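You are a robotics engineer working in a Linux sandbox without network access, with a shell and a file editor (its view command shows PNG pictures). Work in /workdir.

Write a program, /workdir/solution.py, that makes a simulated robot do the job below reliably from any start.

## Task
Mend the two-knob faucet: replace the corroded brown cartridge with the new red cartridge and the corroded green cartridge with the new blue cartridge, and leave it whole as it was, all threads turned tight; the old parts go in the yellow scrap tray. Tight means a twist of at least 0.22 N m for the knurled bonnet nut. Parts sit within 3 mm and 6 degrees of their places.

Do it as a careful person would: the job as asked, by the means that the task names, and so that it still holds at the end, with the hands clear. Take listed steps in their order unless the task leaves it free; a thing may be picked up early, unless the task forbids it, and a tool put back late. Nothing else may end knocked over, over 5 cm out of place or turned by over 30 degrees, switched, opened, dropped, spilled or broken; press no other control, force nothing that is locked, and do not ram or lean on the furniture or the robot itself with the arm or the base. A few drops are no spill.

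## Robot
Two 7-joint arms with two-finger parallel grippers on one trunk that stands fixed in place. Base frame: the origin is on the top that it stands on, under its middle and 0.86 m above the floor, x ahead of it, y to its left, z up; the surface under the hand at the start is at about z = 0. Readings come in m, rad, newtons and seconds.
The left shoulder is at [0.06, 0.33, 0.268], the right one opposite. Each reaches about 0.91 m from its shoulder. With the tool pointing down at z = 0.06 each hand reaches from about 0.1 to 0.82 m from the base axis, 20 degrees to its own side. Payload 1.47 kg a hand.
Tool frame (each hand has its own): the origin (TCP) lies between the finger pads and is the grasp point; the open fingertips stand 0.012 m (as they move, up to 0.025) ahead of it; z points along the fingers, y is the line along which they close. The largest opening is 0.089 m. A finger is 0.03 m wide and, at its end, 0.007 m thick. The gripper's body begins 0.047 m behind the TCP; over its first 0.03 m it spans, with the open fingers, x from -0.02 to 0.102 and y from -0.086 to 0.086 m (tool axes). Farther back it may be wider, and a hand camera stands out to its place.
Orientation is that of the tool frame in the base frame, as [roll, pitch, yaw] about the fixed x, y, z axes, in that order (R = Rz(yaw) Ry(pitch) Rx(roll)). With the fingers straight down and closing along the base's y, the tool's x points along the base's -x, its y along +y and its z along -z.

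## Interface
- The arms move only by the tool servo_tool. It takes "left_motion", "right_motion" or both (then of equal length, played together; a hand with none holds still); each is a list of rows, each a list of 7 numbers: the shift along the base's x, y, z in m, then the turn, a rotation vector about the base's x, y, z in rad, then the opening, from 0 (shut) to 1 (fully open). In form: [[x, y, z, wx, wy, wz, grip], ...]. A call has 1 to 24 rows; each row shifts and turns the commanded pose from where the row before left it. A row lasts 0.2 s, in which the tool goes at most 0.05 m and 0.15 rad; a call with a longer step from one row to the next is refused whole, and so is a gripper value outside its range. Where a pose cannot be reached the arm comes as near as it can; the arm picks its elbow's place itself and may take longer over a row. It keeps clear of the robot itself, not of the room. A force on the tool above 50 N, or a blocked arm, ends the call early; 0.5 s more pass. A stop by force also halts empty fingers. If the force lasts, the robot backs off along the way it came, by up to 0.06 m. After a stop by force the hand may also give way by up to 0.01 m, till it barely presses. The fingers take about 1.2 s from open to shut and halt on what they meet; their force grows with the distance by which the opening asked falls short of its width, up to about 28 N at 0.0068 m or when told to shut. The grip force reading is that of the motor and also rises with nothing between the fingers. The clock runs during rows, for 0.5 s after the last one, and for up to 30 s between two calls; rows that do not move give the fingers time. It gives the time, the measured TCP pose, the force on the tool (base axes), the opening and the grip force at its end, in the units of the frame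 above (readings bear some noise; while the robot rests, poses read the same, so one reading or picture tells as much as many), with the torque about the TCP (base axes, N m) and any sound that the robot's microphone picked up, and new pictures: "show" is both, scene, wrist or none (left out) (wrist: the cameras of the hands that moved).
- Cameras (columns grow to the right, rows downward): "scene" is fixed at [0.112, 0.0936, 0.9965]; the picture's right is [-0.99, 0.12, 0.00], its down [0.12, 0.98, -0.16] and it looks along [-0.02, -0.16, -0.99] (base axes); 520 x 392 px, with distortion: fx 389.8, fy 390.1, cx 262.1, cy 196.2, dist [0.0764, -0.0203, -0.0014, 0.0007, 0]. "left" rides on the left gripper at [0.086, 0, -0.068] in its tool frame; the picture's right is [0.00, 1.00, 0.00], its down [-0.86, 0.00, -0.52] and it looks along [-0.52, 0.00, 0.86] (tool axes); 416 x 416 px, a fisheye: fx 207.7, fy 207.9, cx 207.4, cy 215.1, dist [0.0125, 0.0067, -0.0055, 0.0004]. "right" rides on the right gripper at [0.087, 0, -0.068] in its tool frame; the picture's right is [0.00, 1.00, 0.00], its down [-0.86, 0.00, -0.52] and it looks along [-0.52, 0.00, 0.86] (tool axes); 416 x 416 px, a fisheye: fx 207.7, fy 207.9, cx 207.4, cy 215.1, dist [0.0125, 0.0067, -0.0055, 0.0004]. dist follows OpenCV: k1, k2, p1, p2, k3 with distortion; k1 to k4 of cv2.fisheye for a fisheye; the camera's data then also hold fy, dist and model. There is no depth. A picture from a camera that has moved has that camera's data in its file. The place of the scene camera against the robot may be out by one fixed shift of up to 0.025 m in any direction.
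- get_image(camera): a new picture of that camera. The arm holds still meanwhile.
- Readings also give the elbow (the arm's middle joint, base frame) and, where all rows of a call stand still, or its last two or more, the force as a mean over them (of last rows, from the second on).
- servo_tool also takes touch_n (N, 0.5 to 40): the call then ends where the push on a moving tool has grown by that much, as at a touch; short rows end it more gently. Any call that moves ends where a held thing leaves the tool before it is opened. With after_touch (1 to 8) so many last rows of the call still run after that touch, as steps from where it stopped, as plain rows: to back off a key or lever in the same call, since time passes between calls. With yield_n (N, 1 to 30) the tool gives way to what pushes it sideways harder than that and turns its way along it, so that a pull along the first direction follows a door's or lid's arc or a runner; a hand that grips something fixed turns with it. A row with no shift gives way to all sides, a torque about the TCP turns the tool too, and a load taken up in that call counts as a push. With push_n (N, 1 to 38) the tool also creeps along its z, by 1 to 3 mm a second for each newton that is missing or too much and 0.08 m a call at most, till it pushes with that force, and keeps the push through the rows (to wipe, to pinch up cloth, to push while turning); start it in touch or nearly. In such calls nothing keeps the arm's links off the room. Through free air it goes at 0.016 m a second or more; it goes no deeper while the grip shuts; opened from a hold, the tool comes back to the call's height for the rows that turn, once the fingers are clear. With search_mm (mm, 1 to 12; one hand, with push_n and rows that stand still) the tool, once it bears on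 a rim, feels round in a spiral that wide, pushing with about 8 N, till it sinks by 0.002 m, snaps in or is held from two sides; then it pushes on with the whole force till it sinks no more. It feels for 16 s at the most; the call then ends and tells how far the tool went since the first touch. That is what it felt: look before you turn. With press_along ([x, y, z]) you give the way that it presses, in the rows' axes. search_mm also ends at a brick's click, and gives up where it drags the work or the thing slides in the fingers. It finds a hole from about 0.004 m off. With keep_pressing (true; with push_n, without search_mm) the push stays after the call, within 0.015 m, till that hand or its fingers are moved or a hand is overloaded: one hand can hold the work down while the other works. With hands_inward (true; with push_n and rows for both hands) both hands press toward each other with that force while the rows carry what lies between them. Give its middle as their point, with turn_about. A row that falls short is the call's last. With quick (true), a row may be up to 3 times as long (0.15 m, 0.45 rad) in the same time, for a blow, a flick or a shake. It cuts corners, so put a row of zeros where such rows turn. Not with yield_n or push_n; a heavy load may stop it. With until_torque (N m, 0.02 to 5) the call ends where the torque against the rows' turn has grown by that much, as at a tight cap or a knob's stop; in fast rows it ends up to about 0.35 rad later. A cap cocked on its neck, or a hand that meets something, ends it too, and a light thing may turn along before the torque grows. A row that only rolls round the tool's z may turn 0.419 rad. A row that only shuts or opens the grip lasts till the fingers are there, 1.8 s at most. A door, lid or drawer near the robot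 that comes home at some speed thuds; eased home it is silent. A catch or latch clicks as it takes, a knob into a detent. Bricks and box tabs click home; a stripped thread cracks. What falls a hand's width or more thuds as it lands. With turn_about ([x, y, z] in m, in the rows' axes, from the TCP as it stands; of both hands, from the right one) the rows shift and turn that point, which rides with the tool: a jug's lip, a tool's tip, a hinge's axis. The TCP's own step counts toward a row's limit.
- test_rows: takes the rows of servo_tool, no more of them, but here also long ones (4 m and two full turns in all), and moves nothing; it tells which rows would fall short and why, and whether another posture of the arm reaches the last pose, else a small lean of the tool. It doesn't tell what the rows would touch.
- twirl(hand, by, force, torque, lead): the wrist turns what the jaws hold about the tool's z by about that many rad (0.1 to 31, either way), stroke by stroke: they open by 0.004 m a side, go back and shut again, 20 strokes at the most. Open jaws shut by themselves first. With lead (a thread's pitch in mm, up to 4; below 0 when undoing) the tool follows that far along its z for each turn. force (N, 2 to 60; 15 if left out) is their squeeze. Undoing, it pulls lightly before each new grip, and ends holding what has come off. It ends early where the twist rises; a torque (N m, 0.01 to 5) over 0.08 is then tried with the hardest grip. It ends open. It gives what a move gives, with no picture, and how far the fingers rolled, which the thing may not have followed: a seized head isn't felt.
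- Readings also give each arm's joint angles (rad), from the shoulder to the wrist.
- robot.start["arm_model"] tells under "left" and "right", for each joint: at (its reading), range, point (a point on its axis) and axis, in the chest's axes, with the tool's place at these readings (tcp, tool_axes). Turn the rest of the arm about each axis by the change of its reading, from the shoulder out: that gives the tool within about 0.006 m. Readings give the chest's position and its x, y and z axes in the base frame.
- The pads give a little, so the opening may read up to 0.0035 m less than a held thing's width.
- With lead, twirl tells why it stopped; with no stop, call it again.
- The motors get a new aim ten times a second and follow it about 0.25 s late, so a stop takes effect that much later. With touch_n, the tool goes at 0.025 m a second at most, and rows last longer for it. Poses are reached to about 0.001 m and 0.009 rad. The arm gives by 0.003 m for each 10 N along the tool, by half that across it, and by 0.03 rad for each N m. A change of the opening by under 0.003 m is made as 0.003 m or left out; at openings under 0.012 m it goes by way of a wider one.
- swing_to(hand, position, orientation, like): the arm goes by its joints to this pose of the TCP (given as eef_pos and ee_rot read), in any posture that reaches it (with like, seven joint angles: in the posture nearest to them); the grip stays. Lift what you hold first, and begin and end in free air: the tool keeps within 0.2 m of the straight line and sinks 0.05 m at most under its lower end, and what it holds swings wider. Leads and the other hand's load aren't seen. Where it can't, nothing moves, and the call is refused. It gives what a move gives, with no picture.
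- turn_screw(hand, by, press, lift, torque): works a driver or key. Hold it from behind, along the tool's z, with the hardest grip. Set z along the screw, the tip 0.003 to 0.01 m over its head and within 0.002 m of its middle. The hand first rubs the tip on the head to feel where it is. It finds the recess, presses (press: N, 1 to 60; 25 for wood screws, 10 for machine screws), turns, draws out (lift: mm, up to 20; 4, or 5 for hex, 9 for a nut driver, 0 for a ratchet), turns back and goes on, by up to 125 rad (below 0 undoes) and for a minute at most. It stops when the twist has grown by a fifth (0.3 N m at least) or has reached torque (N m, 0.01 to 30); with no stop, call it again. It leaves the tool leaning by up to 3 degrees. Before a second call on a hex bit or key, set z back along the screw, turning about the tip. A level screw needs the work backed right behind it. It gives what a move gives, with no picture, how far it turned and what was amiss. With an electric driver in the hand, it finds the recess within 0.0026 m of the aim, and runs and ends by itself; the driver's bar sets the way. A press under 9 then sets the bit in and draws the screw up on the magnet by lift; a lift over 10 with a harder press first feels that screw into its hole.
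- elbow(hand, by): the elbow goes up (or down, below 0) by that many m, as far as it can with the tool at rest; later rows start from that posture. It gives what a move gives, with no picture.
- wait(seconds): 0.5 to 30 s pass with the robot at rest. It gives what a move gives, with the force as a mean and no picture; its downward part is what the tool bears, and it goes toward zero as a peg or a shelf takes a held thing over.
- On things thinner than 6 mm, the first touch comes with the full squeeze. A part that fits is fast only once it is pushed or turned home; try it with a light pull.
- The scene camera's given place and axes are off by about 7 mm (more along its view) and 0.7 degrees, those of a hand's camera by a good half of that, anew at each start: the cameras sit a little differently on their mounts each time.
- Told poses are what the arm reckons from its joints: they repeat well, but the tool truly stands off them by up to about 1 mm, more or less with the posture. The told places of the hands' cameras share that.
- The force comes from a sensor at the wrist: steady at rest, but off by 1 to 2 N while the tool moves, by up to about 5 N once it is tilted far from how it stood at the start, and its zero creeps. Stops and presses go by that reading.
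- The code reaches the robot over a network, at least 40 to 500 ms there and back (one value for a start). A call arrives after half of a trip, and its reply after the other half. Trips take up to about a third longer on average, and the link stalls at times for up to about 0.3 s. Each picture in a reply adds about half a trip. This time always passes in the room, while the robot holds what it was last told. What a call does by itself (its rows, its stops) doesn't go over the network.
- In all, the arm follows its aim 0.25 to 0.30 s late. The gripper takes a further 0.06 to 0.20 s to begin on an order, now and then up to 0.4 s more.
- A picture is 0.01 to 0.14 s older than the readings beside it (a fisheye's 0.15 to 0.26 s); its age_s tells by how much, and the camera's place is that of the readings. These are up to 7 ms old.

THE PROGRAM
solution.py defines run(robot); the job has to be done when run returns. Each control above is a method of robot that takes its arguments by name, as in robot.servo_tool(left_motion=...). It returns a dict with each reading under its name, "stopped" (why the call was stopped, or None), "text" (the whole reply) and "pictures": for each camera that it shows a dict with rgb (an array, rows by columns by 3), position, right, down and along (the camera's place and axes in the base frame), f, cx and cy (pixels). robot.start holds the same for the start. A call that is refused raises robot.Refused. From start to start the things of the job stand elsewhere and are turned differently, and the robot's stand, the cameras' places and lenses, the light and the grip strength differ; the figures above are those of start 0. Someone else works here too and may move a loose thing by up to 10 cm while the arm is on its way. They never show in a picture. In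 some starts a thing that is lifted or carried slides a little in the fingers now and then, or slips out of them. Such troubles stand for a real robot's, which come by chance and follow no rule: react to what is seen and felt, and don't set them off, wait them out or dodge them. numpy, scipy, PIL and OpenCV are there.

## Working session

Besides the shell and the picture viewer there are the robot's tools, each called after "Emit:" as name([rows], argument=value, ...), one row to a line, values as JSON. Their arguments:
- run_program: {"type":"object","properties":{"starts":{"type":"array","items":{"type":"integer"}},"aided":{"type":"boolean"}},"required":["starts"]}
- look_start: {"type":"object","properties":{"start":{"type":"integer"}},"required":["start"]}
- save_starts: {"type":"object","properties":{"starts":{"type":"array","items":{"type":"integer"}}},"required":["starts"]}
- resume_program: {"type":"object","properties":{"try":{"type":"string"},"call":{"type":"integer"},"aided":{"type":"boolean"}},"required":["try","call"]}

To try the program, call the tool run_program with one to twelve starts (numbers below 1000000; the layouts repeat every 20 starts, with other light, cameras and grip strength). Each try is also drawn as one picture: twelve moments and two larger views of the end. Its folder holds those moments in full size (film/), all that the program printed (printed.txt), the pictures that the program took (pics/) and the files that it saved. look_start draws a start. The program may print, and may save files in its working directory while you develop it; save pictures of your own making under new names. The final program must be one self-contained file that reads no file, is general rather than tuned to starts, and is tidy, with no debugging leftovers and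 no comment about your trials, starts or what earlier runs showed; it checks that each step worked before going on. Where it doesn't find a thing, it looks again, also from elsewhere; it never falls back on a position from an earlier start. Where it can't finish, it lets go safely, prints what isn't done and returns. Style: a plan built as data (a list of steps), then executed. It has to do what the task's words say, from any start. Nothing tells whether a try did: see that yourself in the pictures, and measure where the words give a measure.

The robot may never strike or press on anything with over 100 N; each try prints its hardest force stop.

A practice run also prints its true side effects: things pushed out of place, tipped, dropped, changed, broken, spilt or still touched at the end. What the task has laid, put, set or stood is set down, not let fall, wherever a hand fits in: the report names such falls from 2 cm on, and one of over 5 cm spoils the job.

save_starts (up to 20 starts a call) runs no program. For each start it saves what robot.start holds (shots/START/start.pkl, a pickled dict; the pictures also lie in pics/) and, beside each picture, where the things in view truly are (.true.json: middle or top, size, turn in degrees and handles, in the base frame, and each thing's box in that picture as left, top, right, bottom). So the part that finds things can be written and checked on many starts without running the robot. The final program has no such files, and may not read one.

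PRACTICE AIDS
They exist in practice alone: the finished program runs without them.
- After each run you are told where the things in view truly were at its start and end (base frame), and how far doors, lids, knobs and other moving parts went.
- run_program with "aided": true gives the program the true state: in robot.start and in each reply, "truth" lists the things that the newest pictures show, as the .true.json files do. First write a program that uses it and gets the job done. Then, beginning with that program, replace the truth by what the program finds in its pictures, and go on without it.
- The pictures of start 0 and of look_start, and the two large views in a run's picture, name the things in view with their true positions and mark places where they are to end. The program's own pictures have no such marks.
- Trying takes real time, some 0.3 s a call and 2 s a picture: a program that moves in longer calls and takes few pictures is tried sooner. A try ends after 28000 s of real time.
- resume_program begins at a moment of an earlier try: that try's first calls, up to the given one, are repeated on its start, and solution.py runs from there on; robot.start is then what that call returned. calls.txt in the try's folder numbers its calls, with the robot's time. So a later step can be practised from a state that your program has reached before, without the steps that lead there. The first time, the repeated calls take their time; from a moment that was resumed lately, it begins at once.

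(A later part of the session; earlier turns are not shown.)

```bash
cd /workdir; cat src/6_handle.py
```

```text
# ---------------------------------------------------------------- taking up and putting down

HOVER = 0.045           # how high a hand waits over a grip
SLACK = 0.003           # the fingertips may meet the surface this much before the part that they set down

# Grips across a round part that lies: the hand's slant towards the part's top, its roll, and a cost.
# The steeply slanted ones can stand it up at once; the others can only lay it down somewhere handier.
SIDE_GRIPS = [(slant, roll, 1.2 - slant if slant > least else 8) for roll, least in ((math.pi, 0.42), (0, 0.92))
              for slant in np.arange(-0.95, 1.2, 0.1)]
TURNING_GRIPS = (0.55, math.pi), (1.05, 0)      # these suit a part both when it lies and when it stands


def side_grip(part, slant, roll):
    """The tool's pose in the axes of a lying part, with the fingertips just clear of the surface."""
    rot = turn(LEFT, slant - math.pi / 2) @ down(roll)
    tips = vec(part.radius - 0.0025 - 0.015 * abs(math.sin(slant)), 0, 0.0045 + 0.015 * math.cos(slant))
    return Pose(tips - 0.025 * rot[:, 2], rot)


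def top_grip(part, yaw):
    return Pose(part.kind.grip, down(yaw))


def release_gap(arm):
    """The opening at which a hand lets go of its part."""
    return max(arm.load.kind.opening, arm.load_gap + 0.01)


class Handler(Finder):
    """Takes parts up and puts them down."""

    def grips(self, part, hands=None):
        """The ways to take a part as it stands or lies; hands holds a cost for each hand."""
        if part.kind.name == "cover":
            grips = [(part.pose @ Pose(part.kind.grip, turn(LEFT, slant) @ down(yaw)), 0)
                     for slant in ((0, 0.35, 0.7) if part.lies else (0,)) for yaw in (0, math.pi)]
        elif part.pose.tilt > 2.4:
            grips = [(upright(part.pose(part.height * UP), yaw) @ side_grip(part, *grip), 0)
                     for yaw in around(12) for grip in TURNING_GRIPS]
        elif part.lies:
            axes = Pose(part.pose.pos, lean(part.pose.tilt, part.heading))
            grips = [(axes @ side_grip(part, slant, roll), cost) for slant, roll, cost in SIDE_GRIPS]
        else:
            grips = [(part.pose @ top_grip(part, yaw), 4 * (part.kind.name == "knob") * abs(math.cos(yaw)))
                     for yaw in around(24)]
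        return [Option(arm, pose, cost + (hands[arm] if hands else 0) + 4 * (arm is part.balked))
                for arm in self.arms for pose, cost in grips]

    def edge_grips(self, part):
        """Ways to take a round part that is up against something: if it lies by its ends, and a little off centre."""
        if abs(part.pose.tilt - math.pi / 2) < 0.25:
            tips = part.pose(part.height / 2 * UP) - (part.radius - 0.003) * UP
            poses = [Pose(tips + tip_reach(part.height) * UP, down(part.heading + side * math.pi / 2)) for side in (1, -1)]
        else:
            poses = [part.pose @ top_grip(part, yaw) for yaw in around(12) if part.kind.name == "cartridge" and not part.lies]
        return [Option(arm, pose @ upright(shift * AHEAD), 200 * abs(shift))
                for arm in self.arms for pose in poses for shift in (0, 0.009, -0.009)]

    def hands_for(self, part, places, but):
        """For each hand, how awkward it would be to stand a part at the handiest of these places."""
        relief, hand = self.relief(but), hand_points(part.kind.opening)
        return {arm: min(20, *(cost + self.strain(arm, pose @ top_grip(part, yaw), hand, relief)
                               for pose, cost in places for yaw in around(4))) for arm in self.arms}

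    def lower_around(self, arm, part, pose):
        """Lower the open fingers to a pose round a part."""
        arm.move(Pose(at_height(pose.pos, min(arm.aim.pos[2], pose.pos[2] + HOVER)), pose.rot))
        arm.trim()
        if arm.move(pose, touch_n=5)["stopped"]:
            if arm.pos[2] > pose.pos[2] + 0.004:
                raise self.bump(arm, f"the fingers met something on their way round the {part.name}")
            arm.rise(0.0015)
        else:
            arm.trim()

    def shut_on(self, arm, part, width=None):
        """Shut the jaws, and check that the part is between them."""
        arm.jaws(0)
        excess = arm.gap - (width or part.kind.width)
        if abs(excess) > 0.0065:
            if excess < 0:
                part.place = None
            raise Trouble(f"the jaws did not close on the {part.name}")

    def hold(self, arm, part):
        """Note that a part now rides with the hand, midway between the jaws."""
        pose = arm.pose.inverse() @ part.pose
        across = pose(part.points)[:, 1]
        arm.load, arm.load_gap = part, arm.gap
        arm.load_pose = Pose(pose.pos - (across.min() + across.max()) / 2 * LEFT, pose.rot)
        part.place, part.misses = "hand", 0

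    def lift(self, arm, by, **options):
        arm.rise(by, **options)
        self.check_load(arm)

    def holder_of(self, part):
        return next((arm for arm in self.arms if arm.load is part), None)

    def approach(self, part, hands):
        """Bring a hand over a loose part, with narrower jaws or another grip where it is hemmed in.

        Give the option taken, and the width that the jaws will meet.
        """
        width = max(part.kind.width, 0.0205 * part.lies)
        ways = [(self.grips(part, hands), width, part.kind.opening),
                (self.grips(part, hands), width, (part.kind.opening + width) / 2),
                (self.edge_grips(part), *((part.height, part.height + 0.014) if part.lies else (width, width + 0.012)))]
        for options, width, opening in ways[::-1] if part.misses > 2 else ways:
            with suppress(NoWay):
                return self.reach(options, HOVER, opening, but=[part]), width
        raise NoWay(f"no hand gets at the {part.name}")

    def take_up(self, part, hands=None):
        """Take a loose part up, wherever it has got to; give the hand that holds it.

        Glare can hide a part from the hand that hovers over it, so it is enough that it is found again in its place.
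        """
        doubted = None
        for _ in range(4):
            if part.place is None:
                self.locate(part)
            (arm, pose, _), width = self.approach(part, hands)
            grip, part.place = part.pose.inverse() @ pose, None
            if self.confirm(arm, part) or (doubted and apart(doubted.pos, part.pose.pos) < 0.008):
                part.misses += 1
                self.lower_around(arm, part, part.pose @ grip)
                self.shut_on(arm, part, width)
                self.hold(arm, part)
                self.lift(arm, 0.02, step=0.01)
                return arm
            doubted = part.pose
        raise Trouble(f"the {part.name} is not where it was seen")

    def pick(self, part, hands=None):
        """Take a loose part up; where no hand gets at it, first put its neighbours somewhere else."""
        with suppress(NoWay):
            return self.take_up(part, hands)
        loose = [other for other in self.parts.values() if other is not part and other.place == "bench"
                 and other.kind.name != "tray" and not self.in_tray(other.pose.pos)]
        for other in sorted(loose, key=lambda other: apart(other.pose.pos, part.pose.pos)):
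            if apart(other.pose.pos, part.pose.pos) < 0.15:
                with suppress(NoWay):
                    self.take_up(other)
                self.park(other, away_from=[part.pose.pos])
                with suppress(NoWay):
                    return self.take_up(part, hands)
        raise NoWay(f"no hand gets at the {part.name}")

    def spots(self, part, away_from):
        """Poses at which a part could stand free on the board or the table, with their costs, best first."""
        relief = Relief(TRUNK + self.keep_out + self.solids(but=[part]) + self.cover_room())
        clearance = cv2.distanceTransform((relief.grids[0] < 0.02).astype(np.uint8), cv2.DIST_L2, 5) * relief.CELL
        is_cover = part.kind.name == "cover"
        base = block((-0.036, 0.036), (-0.086, 0.086), (0, 0)) if is_cover else disc(part.radius + 0.012, 0)
        grid = self.faucet(block((-0.2, 0.08), (-0.44, 0.28), (0, 0), pitch=0.01))
        spots = []
        for yaw in around(4) if is_cover else (0,):
            rot = self.faucet.rot @ turn(UP, yaw)
            ground = relief.under(grid[:, None] + base @ rot.T)
            cells = relief.cells(grid[:, None] + part.points @ rot.T)
            for pos, heights, room in zip(grid, ground, clearance[cells[..., 1], cells[..., 0]].min(1)):
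                if np.ptp(heights) == 0 and room > 0.012:
                    cost = (40 * max(0, 0.06 - room) + 20 * max(0, 0.23 - pos[0]) + 0.3 * abs(yaw)
                            + 3 * apart(pos, self.seat(part).pos) + (heights[0] == 0 and not is_cover)
                            + sum(3 for point in away_from if apart(pos, point) < 0.12)
                            + sum(3 for point in self.bumps if apart(pos, point) < 0.06))
                    spots.append((Pose(at_height(pos, heights[0]), rot), cost))
        chosen = []
        for pose, cost in sorted(spots, key=lambda spot: spot[1]):
            if len(chosen) < 30 and all(apart(pose.pos, other.pos) > 0.035 or pose.rot is not other.rot
                                        for other, _ in chosen):
                chosen.append((pose, cost))
        return chosen

    def lying_places(self, arm, spots):
        """Poses in which the held part could lie at these spots so that it is easy to stand up, with their costs."""
        part, fingers = arm.load, arm.load_pose.rot[2]
        relief, hand = self.relief(), hand_points(part.kind.opening)
        hand_on_top = upright((0, 0, 0), -math.atan2(fingers[1], fingers[0]))
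        label = Relief([self.faucet(LABEL)])
        for spot, cost in spots:
            for heading in around(8):
                pose = Pose(spot.pos, lean(math.pi / 2, heading)) @ upright((-part.radius, 0, -0.0135))
                if relief.room(pose(part.points) + 0.001 * UP, 0.01) > 0:
                    later = min(self.strain(next_arm, pose @ side_grip(part, *grip), hand, relief)
                                for next_arm in self.arms for grip in TURNING_GRIPS)
                    yield pose @ hand_on_top, 20 + cost + min(later, 20) + 3 * bool(label.under(spot.pos, 0.02))

    def carry(self, arm, places, hover, but=()):
        """Bring the held part over the handiest of these poses; give the tool's pose for it."""
        options = [Option(arm, pose.raised(SLACK) @ arm.load_pose.inverse(), cost) for pose, cost in places]
        try:
            return self.reach(options, hover - SLACK, release_gap(arm), but).pose.raised(-SLACK)
        except NoWay:
            arm.load.balked = arm
            raise

    def set_down(self, arm, pose):
        """Lower the held part till it stands, and let go of it."""
        part = arm.load
        touched = arm.path([pose.raised(0.02), pose.raised(-0.03)], touch_n=2.5)["stopped"]
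        self.check_load(arm)
        if not touched or arm.pos[2] > pose.pos[2] + 0.014:
            raise self.bump(arm, f"the {part.name} did not come down on the surface")
        part.pose = Pose(at_height(arm.pos, pose.pos[2]), pose.rot) @ arm.load_pose
        self.let_go(arm, "bench")

    def let_go(self, arm, place):
        """Open the jaws and rise clear of the part."""
        arm.jaws(release_gap(arm))
        arm.load.place, arm.load = place, None
        arm.rise(HOVER, step=0.02)

    def park(self, part, away_from=()):
        """Stand a part that is in a hand at a free spot, or find one that has got lost."""
        if part.place == "hand":
            arm, spots = self.holder_of(part), self.spots(part, away_from)
            if part.kind.name == "cover":
                places = spots
            else:
                places = [(spot @ upright((0, 0, 0), yaw), cost) for spot, cost in spots for yaw in around(12)]
                places += self.lying_places(arm, spots) if part.lies else []
            try:
                pose = self.carry(arm, places, 0.025)
            except NoWay:
                if not part.lies:
                    raise
                pose = self.carry(arm, [(part.pose, 0)], 0.025)
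            self.set_down(arm, pose)
            if not self.confirm(arm, part):
                part.place = None
        if part.place is None:
            self.locate(part)

    def stand_up(self, part):
        """Get a loose part to stand on its foot, where a hand can take it from above."""
        self.park(part)
        tried = []
        while part.lies:
            if len(tried) == 6:
                raise Trouble(f"the {part.name} does not stay upright")
            tried.append(part.pose.pos)
            self.pick(part)
            self.park(part, away_from=tried[1:])

    def back_off(self):
        """After trouble, bring both hands up into free air; one that holds nothing loose opens first."""
        for arm in self.arms:
            with suppress(Trouble):
                self.check_load(arm)
            if arm.pos[2] < 0.17:
                if not arm.load and arm.asked_gap == 0 and arm.gap > 0.005:
                    arm.jaws(min(FULL_GAP, arm.gap + 0.012))
                if arm.load and apart(arm.pos, self.faucet.pos) < 0.07:
                    arm.slide(0.03, 20)
                arm.move(Pose(at_height(arm.pos, 0.18), arm.aim.rot), step=0.02)
            if not arm.load:
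                arm.prepare_jaws(FULL_GAP)
```

```bash
cd /workdir; cat src/7_job.py
```

```text
# ---------------------------------------------------------------- the work on the faucet

STROKE = 5.2            # rad that the wrist turns a nut with one grip
LEAD = 0.00024          # m that a nut moves for each rad
TIGHT = 0.36            # N m at the wrist, well over the 0.22 that are asked


class Plumber(Handler):
    """The steps of the job; each can be begun again from whatever state a failed attempt has left."""

    def take_hold(self, part, hands=None):
        """Grip a part on its seat; give the hand."""
        arm, pose, _ = self.reach(self.grips(part, hands), HOVER, part.kind.opening, but=self.fitted(part))
        self.lower_around(arm, part, pose)
        self.shut_on(arm, part)
        return arm

    def fitted(self, part):
        """A part, with those on its valve that lie between the fingers when it is gripped."""
        return [part] + [other for other in self.parts.values()
                         if other.side == part.side and other.place == "seat" and other.kind.name == "cartridge"]

    def hold_board(self, arm):
        """Poise a hand over its own side of the faucet: over the knob, or else astride the bare stem."""
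        on_knob = self.parts["red knob" if arm.sign > 0 else "blue knob"].place == "seat"
        rot = self.faucet.rot @ turn(AHEAD, -arm.sign * 0.45) @ down(-arm.sign * math.pi / 2)
        spot = self.faucet((0, arm.sign * VALVE, 0.122) if on_knob else (0, arm.sign * (VALVE + 0.004), 0.089))
        pose = Pose(spot - rot @ (0.015, 0, 0.025), rot)
        self.rest(self.other(arm))
        arm.prepare_jaws(0.0 if on_knob else 0.022)
        if not self.travel(arm, pose.raised(0.035), [pose]):
            raise NoWay("no hand finds a way to hold the faucet down")
        arm.move(pose.raised(0.006), touch_n=5)

    def pull_off(self, part):
        """Pull a knob or a stuck cartridge off while the other hand holds the faucet down."""
        self.sight_faucet()
        arm = self.arms[part.side > 0]
        helper, grip = self.other(arm), top_grip(part, -arm.sign * math.pi / 2)
        self.hold_board(helper)
        arm.prepare_jaws(part.kind.opening)
        if not self.travel(arm, (part.pose @ grip).raised(HOVER), [part.pose @ grip]):
            raise NoWay(f"no hand finds a way to the {part.name}")
        self.lower_around(arm, part, part.pose @ grip)
        try:
            if not helper.rise(-0.025, touch_n=3)["stopped"]:
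                raise Trouble("the helping hand did not find the faucet")
            helper.bear_down(14)
            self.shut_on(arm, part)
            self.hold(arm, part)
            self.draw(arm, 42)
        finally:
            helper.path([helper.pose.raised(0.04), Pose(helper.pos + (0, helper.sign * 0.15, 0.1), helper.aim.rot)])

    def draw(self, arm, most):
        """Draw the held part straight up off its seat, with no more than this force."""
        part, seated = arm.load, arm.pos[2]
        arm.slide(0.048, most)
        if arm.gap > 0.005 and (arm.pos[2] < seated + 0.044 or arm.force[2] < -6):
            arm.slide(seated - arm.pos[2], 20)
            self.leave_seated(arm)
            raise Stuck(f"the {part.name} does not come off")
        self.check_load(arm)

    def lift_cover(self, cover):
        arm = self.take_hold(cover)
        self.hold(arm, cover)
        self.lift(arm, 0.08, step=0.012)

    def unscrew(self, nut):
        """Undo a nut stroke by stroke, till a light tug shows that it is free, and lift it over the stem."""
        self.sight_faucet()
        arm = self.take_hold(nut)
        for stroke in range(8):
            self.regrip(arm, nut, 1, min(stroke * STROKE * LEAD, 0.005))
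            arm.roll(STROKE, 1.4 * STROKE * LEAD)
            undone = arm.pos[2]
            arm.slide(0.012, 4)
            if arm.pos[2] > undone + 0.01 and arm.force[2] > -4:
                nut.pose = upright(at_height(arm.pos, arm.pos[2] - nut.kind.grip[2]))
                self.hold(arm, nut)
                return self.lift(arm, 0.05, step=0.012)
        raise Trouble(f"the {nut.name} does not come off")

    def regrip(self, arm, nut, way, height):
        """Open, wind the wrist back for a stroke in this direction, and grip the nut at a height above its seat."""
        pos = self.seat(nut)(nut.kind.grip) + (height - 0.0015) * UP
        arm.jaws(nut.kind.opening)
        arm.move(Pose(pos, levelled(arm.aim.rot)))
        arm.wind_back(way)
        arm.trim()
        self.shut_on(arm, nut)

    def pull_cartridge(self, cartridge, hands=None):
        """Draw a cartridge out; call on the other hand if the faucet would rise with it."""
        self.sight_faucet()
        arm = self.take_hold(cartridge, hands)
        self.hold(arm, cartridge)
        try:
            self.draw(arm, 13)
        except Stuck:
            self.pull_off(cartridge)

    def take_off(self, part):
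        """Take a part off the faucet and stand it aside."""
        if part.place == "seat":
            {"knob": self.pull_off, "cover": self.lift_cover, "nut": self.unscrew,
             "cartridge": self.pull_cartridge}[part.kind.name](part)
        self.park(part)

    def scrapped(self):
        """The parts that are in the tray."""
        return [part for part in self.parts.values() if part.place == "bench" and part.kind.name != "tray"
                and self.in_tray(part.pose(part.points.mean(0)))]

    def tray_places(self):
        """The poses in which a cartridge can stand in the tray; those that are taken have an infinite cost."""
        tray, taken = self.parts["tray"], [part.pose(part.points.mean(0)) for part in self.scrapped()]
        spots = [tray.pose((x, y, TRAY_FLOOR)) for x in (-0.012, 0.012) for y in (-0.027, 0.027)]
        return [(upright(spot, yaw), sum(math.inf for other in taken if apart(spot, other) < 0.035))
                for spot in spots for yaw in around(12)]

    def scrap(self, old):
        """Draw an old cartridge out and stand it in the tray."""
        tray = self.parts["tray"]
        self.park(tray)
        hands = self.hands_for(old, self.tray_places(), but=[tray])
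        if old.place == "seat":
            self.pull_cartridge(old, hands)
        else:
            self.park(old)
            if old in self.scrapped():
                return
            self.stand_up(old)
            self.pick(old, hands)
        arm, contents = self.holder_of(old), self.scrapped()
        pose = tray.pose.inverse() @ self.carry(arm, self.tray_places(), 0.08, but=[tray])
        if not self.confirm(arm, tray):
            for part in (tray, *contents):
                self.locate(part)
            pose = tray.pose.inverse() @ self.carry(arm, self.tray_places(), 0.08, but=[tray])
        self.set_down(arm, tray.pose @ pose)
        if not self.confirm(arm, old):
            self.locate(old)
        if old not in self.scrapped():
            raise Trouble(f"the {old.name} is not in the tray")

    def bring(self, part, yaws, hover):
        """Fetch a loose part and hold it over its seat; give the hand and its pose once the part is down."""
        self.stand_up(part)
        self.sight_faucet()
        places = [(self.seat(part) @ upright((0, 0, 0), yaw), cost) for yaw, cost in yaws]
        arm = self.pick(part, self.hands_for(part, places, but=self.fitted(part)))
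        return arm, self.carry(arm, places, hover, but=self.fitted(part))

    def feel_in(self, arm, pose, within, slack=0.0):
        """Lower the held part, feeling for the way in, till it is within this much of its seat, or nearly."""
        arm.trim()
        arm.move(pose.raised(-0.004), touch_n=2.5)
        for _ in range(2):
            self.check_load(arm)
            if arm.pos[2] > pose.pos[2] + within:
                arm.stay(3, push_n=8, search_mm=3)
        self.check_load(arm)
        if arm.pos[2] > pose.pos[2] + within + slack:
            raise Trouble(f"the {arm.load.name} does not go onto its seat")

    def leave_seated(self, arm):
        arm.load.pose = self.seat(arm.load)
        self.let_go(arm, "seat")

    def press(self, part):
        """Press on a seated part's top with shut fingers; give how far it then stands proud, and what was heard."""
        top = self.seat(part)((0, 0, part.height + tip_reach(0)))
        options = [Option(arm, Pose(top, down(yaw))) for arm in self.arms for yaw in around(12)]
        arm, pose, _ = self.reach(options, 0.03, 0.0, but=[part])
        arm.trim()
        arm.move(pose.raised(-0.006), touch_n=3)
        heard = arm.slide(-0.02, 35)
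        proud = arm.pos[2] - pose.pos[2]
        arm.move(pose.raised(0.04))
        return proud, heard

    def insert(self, new):
        """Put a new cartridge into its valve and press it home."""
        if new.place != "seat":
            arm, pose = self.bring(new, [(yaw, 0) for yaw in around(12)], 0.04)
            self.feel_in(arm, pose, 0.023)
            arm.slide(pose.pos[2] - 0.002 - arm.pos[2], 28)
            self.leave_seated(arm)
        if abs(self.press(new)[0]) > 0.002:
            self.take_off(new)
            raise Trouble(f"the {new.name} does not sit home")

    def screw_on(self, nut):
        """Set a nut on its thread, run it down and turn it tight.

        A nut on its head looks much like an upright one, so one that takes no thread is turned over.
        """
        self.take_off(nut)
        arm, pose = self.bring(nut, [(yaw, 0) for yaw in around(12)], 0.062)
        arm.wind_back(-1)
        pose = Pose(self.seat(nut).pos - arm.aim.rot @ arm.load_pose.pos, arm.aim.rot)
        arm.move(Pose(at_height(pose.pos, arm.aim.pos[2]), pose.rot))
        self.feel_in(arm, pose, 0.006, slack=0.012)
        arm.load, nut.place, nut.pose = None, "seat", self.seat(nut)
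        for stroke in range(7):
            if stroke or arm.sign * arm.joints[6] < 2.5:
                self.regrip(arm, nut, -1, max(0.004 - stroke * STROKE * LEAD, 0))
            if "torque" in (arm.roll(-STROKE, until_torque=0.15, push_n=3)["stopped"] or ""):
                break
        if stroke < 2:
            raise Trouble(f"the {nut.name} jams before it is down")
        twist = self.tighten(arm, nut)
        arm.jaws(nut.kind.opening)
        arm.rise(0.06, step=0.02)
        if twist < 0.1:
            self.take_off(nut)
            nut.pose = nut.pose @ Pose(nut.height * UP, turn(AHEAD, math.pi))
        if twist < 0.3:
            raise Trouble(f"the {nut.name} does not get tight")

    def tighten(self, arm, nut):
        """Turn a run-down nut in small steps; give the greatest twist that it took."""
        self.regrip(arm, nut, -1, -0.001)
        twist = 0.0
        for _ in range(40):
            arm.roll(-0.03)
            twist = max(twist, arm.torque[2])
            if twist >= TIGHT:
                break
        return twist

    def fit_cover(self, cover):
        """Lower the cover over the stems, and centre it in its play."""
        self.take_off(cover)
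        arm, pose = self.bring(cover, [(0, 0)], 0.082)
        self.feel_in(arm, pose, 0.003)
        arm.move(Pose(at_height(pose.pos, arm.pos[2] + 0.0005), pose.rot), touch_n=4)
        self.leave_seated(arm)

    def fit_knob(self, knob):
        """Set a knob on its stem and press it till it snaps on."""
        if knob.place != "seat":
            arm, pose = self.bring(knob, [(yaw, 4 * abs(yaw)) for yaw in around(24)], 0.036)
            self.feel_in(arm, pose, 0.012)
            self.leave_seated(arm)
        proud, heard = self.press(knob)
        if abs(proud) > 0.002 or not ("snap" in heard or self.is_fast(knob)):
            self.take_off(knob)
            raise Trouble(f"the {knob.name} does not snap on")

    def is_fast(self, knob):
        """Try a seated knob with a light pull."""
        arm = self.take_hold(knob)
        before = arm.force[2]
        arm.rise(0.002)
        pull = before - arm.force[2]
        arm.rise(-0.002)
        arm.jaws(knob.kind.opening)
        arm.rise(HOVER, step=0.02)
        return pull > 2

    def withdraw(self):
        """Put down what a hand still holds, and take the hands away."""
        for arm in self.arms:
            if arm.load:
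                self.park(arm.load)
        for arm in self.arms:
            self.rest(arm)


PLAN = [
    ("survey",),
    ("stand_up", "red cartridge"), ("stand_up", "blue cartridge"),
    ("take_off", "blue knob"), ("take_off", "red knob"), ("take_off", "cover"),
    ("take_off", "red nut"), ("scrap", "brown cartridge"), ("insert", "red cartridge"), ("screw_on", "red nut"),
    ("take_off", "blue nut"), ("scrap", "green cartridge"), ("insert", "blue cartridge"), ("screw_on", "blue nut"),
    ("fit_cover", "cover"), ("fit_knob", "red knob"), ("fit_knob", "blue knob"),
    ("sight_faucet",), ("withdraw",),
]
ATTEMPTS = 7


def attempt(plumber, action, *names):
    """Do one step, backing off and beginning it again after trouble; tell whether it got done."""
    for _ in range(ATTEMPTS):
        try:
            getattr(plumber, action)(*(plumber.parts[name] for name in names))
            return True
        except (Trouble, plumber.robot.Refused) as trouble:
            print(f"{action} {' '.join(names)}: {trouble}")
            with suppress(Trouble, plumber.robot.Refused):
                plumber.back_off()
                if isinstance(trouble, Bump):
                    plumber.look_round()
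    return False


def run(robot):
    plumber = Plumber(robot)
    for done, step in enumerate(PLAN):
        if not attempt(plumber, *step):
            attempt(plumber, "withdraw")
            print("Not done:", "; ".join(" ".join(step) for step in PLAN[done:]))
            return
    print("The faucet is mended.")
```

```bash
cd /workdir; cat src/5_find.py
```

```text
# ---------------------------------------------------------------- finding the things

def pair_poses(view, left, right):
    """The poses on the table that put two marks, which differ only in y, on blobs of their colours."""
    (x, y, z), spacing = left.points.mean(0), left.points[:, 1].mean() - right.points[:, 1].mean()
    return [upright(at_height(a, 0), math.atan2(b[0] - a[0], a[1] - b[1])) @ upright((-x, -y, 0))
            for a in (view.on_level(pixel, z) for pixel, _ in view.blobs(left.colour))
            for b in (view.on_level(pixel, z) for pixel, _ in view.blobs(right.colour))
            if abs(apart(a, b) - spacing) < 0.008]


def support(views, marks, pose):
    """How well the three best views bear out the marks at a pose."""
    return sum(sorted([0, 0, 0] + [view.quality(marks, pose) for view in views])[-3:]) / 3


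def best_first(rated, least):
    """The poses whose ratings are over the least, best first."""
    return [pose for rating, pose in sorted(rated, key=lambda item: -item[0]) if rating > least]


def likelihood(pose):
    """How much to trust a stance: upright more than on a side or on its head, and those more than leaning."""
    return 1.0 if pose.tilt < 0.15 else 0.95 if abs(math.sin(2 * pose.tilt)) < 0.1 else 0.8


def lean(tilt, heading):
    """The axes of a round part whose top leans towards a heading."""
    return turn(UP, heading) @ turn(LEFT, tilt)


class Finder(Bench):
    """Finds the things in the pictures of the hands' cameras."""

    def landmarks(self):
        """Groups of marks that show where the faucet stands, as it is put together now, in its own axes."""
        if self.parts["cover"].place != "seat":
            return PLATE_DOTS
        groups = []
        for colour, side in SIDES.items():
            if self.parts[f"{colour} knob"].place == "seat":
                groups.append([Mark(disc(CAP, 0.122, 0, side * VALVE), colour, 1)])
            elif self.parts[f"{colour} cartridge"].place == "seat":
                groups.append([Mark(drum(0.0074, 0.089, 0.0925, 0, side * VALVE), colour, 1),
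                               Mark(drum(0.0038, 0.0925, 0.1115, 0, side * VALVE), colour, 0)])
        return groups

    def sightings(self, view):
        """The landmarks that a view shows near their expected places: where each belongs, and where it is seen."""
        found = []
        for marks in self.landmarks():
            pose = fit([view], marks, self.faucet)
            if view.quality(marks, pose) > 0.35:
                found.append((marks[0].points.mean(0), pose(marks[0].points.mean(0))))
        return found

    def faucet_in(self, views):
        """The faucet's pose where two of these views agree on it, or None."""
        if len(self.landmarks()) < 2:
            return None
        left, right = (marks[0] for marks in self.landmarks())
        found = [(view, fit([view], [left, right], pose, turns=[UP]))
                 for view in views for pose in pair_poses(view, left, right)]
        agreed = [(min(one.quality([left, right], pose), two.quality([left, right], twin)), pose)
                  for one, pose in found for two, twin in found if apart(one.origin, two.origin) > 0.1
                  and apart(pose.pos, twin.pos) < 0.025 and angle_between(pose.rot, twin.rot) < 0.15]
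        quality, pose = max(agreed, key=lambda item: item[0], default=(0, None))
        return pose if quality > 0.25 else None

    def calibrate(self, arm, views):
        """Work out how a hand's camera sits and how it tints, and where the faucet is; give the corrected views."""
        seen = [(view, belongs, view.project(point)) for view in views for belongs, point in self.sightings(view)]
        if len(seen) < 8:
            raise Trouble("the knobs' caps are not seen well enough")

        def faucet(x):
            return self.faucet @ upright((x[6], x[7], 0), x[8])

        def misses(x):
            pixels = [View(view.picture, view.tool, x[:6]).project(faucet(x)(belongs)) - pixel
                      for view, belongs, pixel in seen]
            return np.concatenate([*pixels, 0.3 * x[:3] / 0.003, 0.3 * x[3:6] / 0.005])

        x = least_squares(misses, np.zeros(9), loss="soft_l1", f_scale=0.5, x_scale=0.003).x
        self.set_room(faucet(x))
        wood = self.faucet(block((-0.07, -0.045), (-0.24, 0.14), (BOARD_TOP, BOARD_TOP)))
        r, g, b = np.vstack([view.sample(view.picture["rgb"], wood) for view in views]).T + 1.0
        arm.camera_error, arm.camera_gains = x[:6], vec(BOARD_TINT[0] / np.median(r / g), 1, BOARD_TINT[1] / np.median(b / g))
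        return [self.unlabelled(View(view.picture, view.tool, arm.camera_error, arm.camera_gains)) for view in views]

    def sight_faucet(self):
        """Measure anew where the faucet stands, as the board may have shifted."""
        for height in (0.19, 0.24, 0.3, 0.19):
            views = [self.look(self.faucet((0.02, side * 0.06, height))) for side in (1, -1)]
            seen = [sighting for view in views for sighting in self.sightings(view)]
            if len(seen) >= 2:
                belongs, found = (np.array(points) for points in zip(*seen))
                found = self.faucet.inverse()(found)
                spread = belongs[:, 1] - belongs[:, 1].mean()
                change = upright((0, 0, 0), -(spread @ found[:, 0]) / (spread @ spread + 1e-4))
                return self.set_faucet(self.faucet @ upright(at_height((found - change(belongs)).mean(0), 0)) @ change)
            self.set_faucet(self.faucet_in(views) or self.faucet)
        raise Trouble("the faucet is not seen")

    def levels_at(self, point):
        """The heights of the surfaces on which something at about this place may rest."""
        heights = Relief(list(map(self.faucet, FIXTURE))).under(point + disc(0.015, 0))
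        levels = {round(float(z), 3) for z in heights} | ({BOARD_TOP} if heights.any() else set())
        return levels | ({self.parts["tray"].pose.pos[2] + TRAY_FLOOR} if self.in_tray(point) else set())

    def in_tray(self, point):
        tray = self.parts["tray"]
        return tray.place and np.all(np.abs(tray.pose.inverse()(point)[:2]) < tray.points.max(0)[:2])

    def clues(self, part, key, views):
        """Points at which several views show a blob of the colour of one of a part's marks, and about its size."""
        size = np.ptp(key.points, axis=0).max()
        taken = [other.pose(mark.points.mean(0)) for other in self.parts.values() for mark in other.kind.marks
                 if other is not part and other.place and mark.colour == key.colour and mark.weight == key.weight]
        blocking = Relief(self.solids(but=[part, self.parts["tray"]]))
        heights, clues = np.arange(0.004, 0.13, 0.004), []
        for view in views:
            for pixel, area in view.blobs(key.colour):
                line = view.on_level(pixel, heights)
                share = area / (size * view.focal[0] / np.linalg.norm(line[4] - view.origin)) ** 2
                if 0.1 < share < 2.0:
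                    votes = sum(np.maximum(other.sample(other.shade(key.colour), line), 0) for other in views)
                    point = line[votes >= 0.85 * votes.max()].mean(0)
                    x, y, _ = self.faucet.inverse()(point)
                    if (x < 0.15 and abs(y) < 0.57 and not blocking.hides(point, view.origin)
                            and all(apart(point, spot) > 0.014 for spot in taken)):
                        clues.append(point)
        found = []
        while clues and len(found) < 6:
            near = np.linalg.norm(np.array(clues)[:, None] - np.array(clues), axis=2) < 0.6 * size
            group = near[near.sum(1).argmax()]
            if group.sum() < 2:
                break
            found.append(np.median(np.array(clues)[group], axis=0))
            clues = [clue for clue, used in zip(clues, group) if not used]
        return found

    def stances(self, part, key, views, point, level):
        """The ways in which a part may rest on a level, with a mark of it in the line of sight of a point."""
        marks, middle = part.kind.marks, key.points.mean(0)
        pixel = views[0].project(point)
        if part.kind.name == "tray":
            rough = [upright(at_height(point, level), yaw / 2) for yaw in around(6)]
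            pose = max(rough, key=lambda pose: score(views, marks, pose))
            yield fit(views, marks, fit(views, marks, pose, 4 * np.eye(3)[:2], [3 * UP]), turns=[UP])
            return
        for tilt in (0, 0.9, math.pi / 2, math.pi)[:4 if part.kind.name == "knob" else 3]:
            headed = 0 < tilt < math.pi
            rough = [Pose(views[0].on_level(pixel, level - ((part.points - middle) @ rot[2]).min()) - rot @ middle, rot)
                     for rot in (lean(tilt, heading) for heading in around(12 if headed else 1))]
            pose = max(rough, key=lambda pose: score(views, marks, pose))
            if tilt == 0.9:
                pose = fit(views, marks, pose, np.eye(3), [UP, pose.rot[:, 1]])
                pose = pose.raised(level - pose(part.points)[:, 2].min())
            if abs(pose.tilt - tilt) < 0.5:
                yield fit(views, marks, pose, turns=[UP] if headed else [])

    def cover_poses(self, cover, views):
        """Poses of the cover, upright or tipped towards its spout, whose outlines the views bear out; best first."""
        edges, outlines, rated = Edges(views, cover.pose.pos), cover_outlines(), []
        stances = [Pose(0.0275 * math.sin(tilt) * UP, lean(-tilt, yaw)) for yaw in around(48) for tilt in (0, 0.36, 0.72)]
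        for pose in edges.search(np.vstack(outlines), stances, 20):
            shown = [edges.agreement(pose(outline), edges.sharp) for outline in outlines]
            if pose.tilt < 0.15:
                top = pose(0.045 * UP)
                level = min(self.levels_at(top), key=lambda level: abs(top[2] - 0.045 - level))
                pose = upright(at_height(top, level), math.atan2(pose.rot[1, 0], pose.rot[0, 0]))
            if pose.tilt < 0.9:
                rated.append((np.mean(shown) + min(shown), pose))
        return best_first(rated, 0.55)

    def poses_for(self, part, views):
        """Poses of a part that the views suggest."""
        marks, poses = part.kind.marks, []
        blocking = Relief(self.solids(but=[part, self.parts["tray"]]))
        for key in marks[:2 if part.kind.name == "knob" else 1]:
            for point in self.clues(part, key, views):
                near = [view for view in views if view.shows(point) and view.has(key.colour, point, 0.008)
                        and not blocking.hides(point, view.origin)]
                near = sorted(near, key=lambda view: np.linalg.norm(view.origin - point))[:5]
                if len(near) >= 2:
                    stances = [pose for level in self.levels_at(point) for pose in self.stances(part, key, near, point, level)]
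                    poses.append(max(stances, key=lambda pose: likelihood(pose) * support(near, marks, pose)))
        return poses

    def rating(self, part, views, pose):
        """How well the views bear out a pose; less so if it is far from the last one, or if they always did."""
        far = max(0.0, apart(pose.pos, part.pose.pos) - 0.12) if part.pose else 0.0
        cover = Relief(self.cover_room())
        earlier = [view for view in part.views_without if not cover.hides(pose.pos, view.origin, 0.02)]
        return support(views, part.kind.marks, pose) - support(earlier, part.kind.marks, pose) - 0.5 * far

    def ranked(self, part, views):
        """The poses of a part that the views bear out, best first."""
        if part.kind.name == "cover":
            return self.cover_poses(part, views)
        return best_first([(self.rating(part, views, pose), pose) for pose in self.poses_for(part, views)], 0.16)

    def views_from(self, places, arms=None):
        """Views from those of these places and yaws that a hand can reach."""
        views = []
        for pos, yaw in places:
            with suppress(Trouble):
                views.append(self.look(pos, yaw, arms))
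        return views

    def sweep(self, side, yaw=0.0):
        """Places and yaws from which one half of the bench is seen."""
        return [(self.faucet((x, side * y, 0.27)), side * yaw)
                for x, y in ((0.09, 0.32), (-0.06, 0.32), (-0.06, 0.11), (0.09, 0.11))]

    def guesses(self, part):
        """Where a part may be: where it was last, then wherever sweeps over the bench suggest."""
        if part.pose and part.misses < 2:
            yield part.pose
        for yaw in (0.0, 1.6):
            yield from self.ranked(part, self.views_from(self.sweep(1, yaw) + self.sweep(-1, yaw)[::-1]))[:3]

    def locate(self, part):
        """Look for a loose part, and measure its pose from close by."""
        part.place = None
        for guess in self.guesses(part):
            for _ in range(3):
                middle = guess(part.kind.marks[0].points.mean(0))
                over = vec(max(middle[0], 0.19), middle[1], 0.17 + 0.07 * (part.kind.name in ("cover", "tray")))
                views = self.views_from([(over, yaw) for yaw in (-1.6, 0, 1.6)])
                poses = self.ranked(part, views)
                pose = poses[0] if poses else fit(views, part.kind.marks, guess)
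                if not poses and self.rating(part, views, pose) < 0.2:
                    break
                guess, moved = pose, apart(pose.pos, guess.pos)
                if moved < 0.04:
                    part.pose, part.place = guess, "bench"
                    return
        raise Trouble(f"the {part.name} is not found")

    def look_round(self):
        """After a bump, measure anew the loose parts that may have got there."""
        for part in self.parts.values():
            if part.place == "bench" and apart(part.pose.pos, self.bumps[-1]) < 0.2:
                with suppress(Trouble):
                    self.locate(part)

    def confirm(self, arm, part):
        """Check in a fresh view that a part is where it is thought to be, and refine its pose."""
        view, marks = self.unlabelled(arm.view()), part.kind.marks
        turns = [UP] if part.kind.name in ("cover", "tray") or part.lies else []
        pose = fit([view], marks, part.pose, turns=turns)
        if view.quality(marks, pose) < 0.15 or apart(pose.pos, part.pose.pos) > 0.012:
            return False
        part.pose = pose
        return True

    def find_faucet(self):
        """Find the faucet, from the first pictures or else from more views; give each hand's views."""
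        views = {arm: [View(self.robot.start["pictures"][arm.side], arm.rot)] for arm in self.arms}
        for arm in self.arms:
            arm.move(Pose(vec(min(arm.pos[0], 0.3), arm.pos[1], max(arm.pos[2], 0.3)), arm.rot))
        right = self.arms[0]
        for x, y in ((0.33, -0.06), (0.33, 0.1), (0.26, -0.2), (0.26, 0), (0.26, 0.2), (0.38, 0), (0.33, -0.3), (0.33, 0.3)):
            pose = self.faucet_in(sum(views.values(), []))
            if pose:
                self.set_room(pose)
                return views
            views[right] += self.views_from([(vec(x, y, 0.33), 0.0)], [right])
        raise Trouble("the faucet is not found")

    def survey(self):
        """Find the faucet, get to know both cameras, and find the tray and the new cartridges."""
        own, views = self.find_faucet(), []
        for arm in self.arms[::-1]:
            near = [(self.faucet((0, -arm.sign * y * VALVE, z)), -arm.sign * quarters * math.pi / 2)
                    for y, z, quarters in ((0, 0.3, 1), (-1, 0.19, 1), (0, 0.3, -1), (1, 0.19, -1), (1, 0.19, 0),
                                           (-1, 0.19, 0), (0, 0.3, 0))]
            views += self.calibrate(arm, own[arm] + self.views_from(self.sweep(arm.sign) + near, [arm]))
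        for part in self.parts.values():
            if part.place == "seat":
                part.views_without = views
            elif part.place is None:
                part.pose = next(iter(self.ranked(part, views)), None)
                self.locate(part)
```

```bash
cd /workdir; cat dev/L; cat dev/build.sh; cat dev/ol.py; ls runs | tail -15; grep -n "=====" runs/045_start84/log.txt; cat runs/045_start84/printed.txt | tail -30
```

```text
#!/bin/bash
# L run [from-pattern]: compact log
sed -n "/${2:-.}/,\$p" /workdir/runs/$1/log.txt | sed -e 's/ cpu[0-9]*$//; s/\[ /[/g; s/ \]/]/g; s/\([^ ]\)  */\1 /g; s/stopped in row [0-9]* ([a-z]* hand): //; s/ttilt/tt/; s/tyaw/ty/; s/would fall short/FS/; s/the arm would meet the robot.s body/BODY/; s/no clear posture reaches the last pose from here/noposture/' | cut -c1-${W:-200}
#!/bin/bash
# build.sh final | build.sh [python assignments...]
cd /workdir
if [ "$1" = final ]; then cat src/[1-7]_*.py > solution.py; else (cat src/[1-7]_*.py dev/layer.py; for a in "$@"; do echo "$a"; done) > solution.py; fi
python3 -m py_compile solution.py && python3 -m pyflakes solution.py 2>/dev/null; wc -l solution.py
import pickle,time,json,glob,os,sys
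for f in sorted(glob.glob('/workdir/src/[1-7]_*.py')): exec(compile(open(f).read(),f,'exec'))
np.set_printoptions(precision=4,suppress=True,linewidth=200,legacy='1.25')
class Fake:
    Refused=RuntimeError
    def __init__(s,n): s.start=pickle.load(open(f'/workdir/shots/{n%20}/start.pkl','rb'))
def load(run,cls=None):
    n=int(run.split('start')[-1]); D=pickle.load(open(f'/workdir/runs/{run}/views.pkl','rb')); T=D['truth']
    b=(cls or Finder)(Fake(n)); V=D['views']
    vs=[View(d['pic'],d['rot']) for d in V]
    p=b.faucet_in(vs[:2]) or b.faucet_in(vs[:2]+vs[-4:]); b.set_faucet(p); out=[]; b.est=[]
    for arm in b.arms[::-1]:
        out+=b.calibrate(arm,[v for v,d in zip(vs,V) if d['tag'] in ('cal','sweep','start') and d['side']==arm.side]); b.est.append(b.faucet)
    return b,out,T
RUNS=['015_start0','015_start4']+[os.path.basename(r) for r in sorted(glob.glob('/workdir/runs/016_*'))]

def overlay(view,marks,pose,half=30,z=5,line=True):
    c=np.round(view.project(pose(marks[0].points.mean(0)))).astype(int); M=np.array([[z,0,-(c[0]-half)*z+0.],[0,z,-(c[1]-half)*z]])
    im=cv2.warpAffine(np.clip(view.picture['rgb']*view.gains,0,255).astype(np.uint8),M,(2*half*z,)*2,flags=cv2.INTER_CUBIC)[:,:,::-1].copy()
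    for m in marks:
        if m.weight>=0 and line: cv2.polylines(im,[cv2.convexHull(np.round(view.project(pose(m.points))*z+M[:,2]).astype(np.int32))],True,(0,255,0),1)
    cv2.putText(im,'%.2f'%view.quality(marks,pose),(2,12),0,0.45,(255,255,0),1)
    return im
def sheet(ims,cols):
    while len(ims)%cols: ims.append(np.zeros_like(ims[0]))
    cv2.imwrite('/workdir/dev/m.png',np.vstack([np.hstack(ims[i:i+cols]) for i in range(0,len(ims),cols)]))
_ALL=None
def quick(run,cls=None):
    global _ALL
    if _ALL is None: _ALL=pickle.load(open('/workdir/dev/all.pkl','rb'))
    D=_ALL[run]; b=(cls or Finder)(Fake(int(run.split('start')[-1]))); b.set_faucet(Pose(*D['faucet']))
    for a,(e,g) in zip(b.arms,D['err']): a.camera_error,a.camera_gains=e,g
    return b,[View(p,t,*D['err'][s]) for (p,t),s in zip(D['views'],D['sides'])],D['T']
def state(run,index,joints=None):
    st=pickle.load(open(f'/workdir/runs/{run}/state{index:02d}.pkl','rb')); f=Fake(int(run.split('start')[-1])); f.start['arm_model']=st['model']
    b=Plumber(f); b.faucet,b.keep_out=Pose(*st['faucet']),st['keep_out']
    for n,(place,pose) in st['parts'].items(): b.parts[n].place,b.parts[n].pose=place,pose and Pose(*pose)
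    for a,d in zip(b.arms,st['arms']):
        a.__dict__.update(d); a.aim=Pose(*a.aim); q=a.chain.posture(a.aim)
        if q is not None: b.readings[a.side+'_joint angles']=q
    return b
def vload(run,i):
    d=pickle.load(open(f'/workdir/runs/{run}/v{i:03d}.pkl','rb')); v=View(d['pic'],d['rot'],d['err'],d['gains']); v.d=d
    if d['faucet']: v.blank('chrome',Pose(*d['faucet'])(LABEL))
    return v
def without(b,run):
    W=[]
    for pic,tool,g,o,ax in pickle.load(open(f'/workdir/runs/{run}/state01.pkl','rb'))['without']:
        W.append(View(pic,tool,gains=g)); W[-1].origin,W[-1].axes=o,ax; W[-1].blank('chrome',Pose(*pickle.load(open(f'/workdir/runs/{run}/state01.pkl','rb'))['faucet'])(LABEL))
    for p in b.parts.values():
        if 'red c' not in p.name and 'blue c' not in p.name and p.name!='tray': p.views_without=W
TN = {'cover': 'chrome spout cover', 'tray': 'yellow scrap tray', 'red knob': 'red faucet knob', 'blue knob': 'blue faucet knob',
      'red nut': 'knurled bonnet nut', 'blue nut': 'knurled bonnet nut', 'red cartridge': 'new red cartridge', 'blue cartridge': 'new blue cartridge',
      'brown cartridge': 'corroded brown cartridge', 'green cartridge': 'corroded green cartridge'}
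import re
def steps(run):
    out=[]
    for l in open(f'/workdir/runs/{run}/log.txt'):
        if l.startswith('====='): out.append((eval(l[6:l.index(' calls')]),[]))
        m=re.match(r'\s*view (\d+)',l)
        if m: out[-1][1].append(int(m.group(1)))
    return out
def crop(view,point,half=30,z=4,text=''):
    c=view.project(np.array(point,float)); M=np.array([[z,0,-(c[0]-half)*z],[0,z,-(c[1]-half)*z]])
    im=cv2.warpAffine(np.clip(view.picture['rgb']*view.gains,0,255).astype(np.uint8),M,(2*half*z,)*2,flags=cv2.INTER_CUBIC)[:,:,::-1].copy()
    cv2.putText(im,text,(2,12),0,0.45,(255,255,0),1); return im
def truths(v,name): return [t for t in v.d['truth'] or [] if t['name']==TN[name]]
042_start69
043_start64
044_start72
045_start80
045_start81
045_start82
045_start83
045_start84
045_start85
045_start86
045_start87
045_start88
045_start89
045_start92
045_start96
1:===== ('survey',) calls 0 t 0.0 real 09:02:33
137:===== ('stand_up', 'red cartridge') calls 178 t 212.9 real 09:06:18
199:===== ('stand_up', 'blue cartridge') calls 229 t 297.4 real 09:07:55
487:===== ('withdraw',) calls 373 t 363.2 real 09:09:23
stand_up blue cartridge: the left hand did not get through
stand_up blue cartridge: the left hand did not get through
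stand_up blue cartridge: the left hand did not get through
stand_up blue cartridge: the left hand did not get through
stand_up blue cartridge: the left hand did not get through
stand_up blue cartridge: the left hand did not get through
stand_up blue cartridge: the left hand did not get through
Not done: stand_up blue cartridge; take_off blue knob; take_off red knob; take_off cover; take_off red nut; scrap brown cartridge; insert red cartridge; screw_on red nut; take_off blue nut; scrap green cartridge; insert blue cartridge; screw_on blue nut; fit_cover cover; fit_knob red knob; fit_knob blue knob; sight_faucet; withdraw
```

```bash
cd /workdir; grep -n "PRESS\|=====" runs/045_start88/log.txt | tail -30; for s in 80 81 82 83 85 86 87 89 92 96; do echo $s $(grep "PRESS" runs/045_start$s/log.txt | cut -c1-60 | tr '\n' ';'); done
```

```text
1:===== ('survey',) calls 0 t 0.0 real 09:02:32
135:===== ('stand_up', 'red cartridge') calls 176 t 205.1 real 09:06:15
138:===== ('stand_up', 'blue cartridge') calls 176 t 205.1 real 09:06:15
141:===== ('take_off', 'blue knob') calls 176 t 205.1 real 09:06:15
194:===== ('take_off', 'red knob') calls 246 t 303.9 real 09:08:50
241:===== ('take_off', 'cover') calls 310 t 390.2 real 09:11:20
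267:===== ('take_off', 'red nut') calls 332 t 424.0 real 09:12:05
334:===== ('scrap', 'brown cartridge') calls 400 t 521.3 real 09:14:38
418:===== ('insert', 'red cartridge') calls 523 t 667.8 real 09:19:06
470:===== ('screw_on', 'red nut') calls 598 t 750.8 real 09:21:07
551:===== ('take_off', 'blue nut') calls 665 t 850.5 real 09:23:46
615:===== ('scrap', 'green cartridge') calls 730 t 944.8 real 09:26:15
652:===== ('insert', 'blue cartridge') calls 782 t 1007.7 real 09:27:39
1222:===== ('withdraw',) calls 1623 t 1911.0 real 09:49:55
80
81
82
83
85
86
87
89
92
96
```

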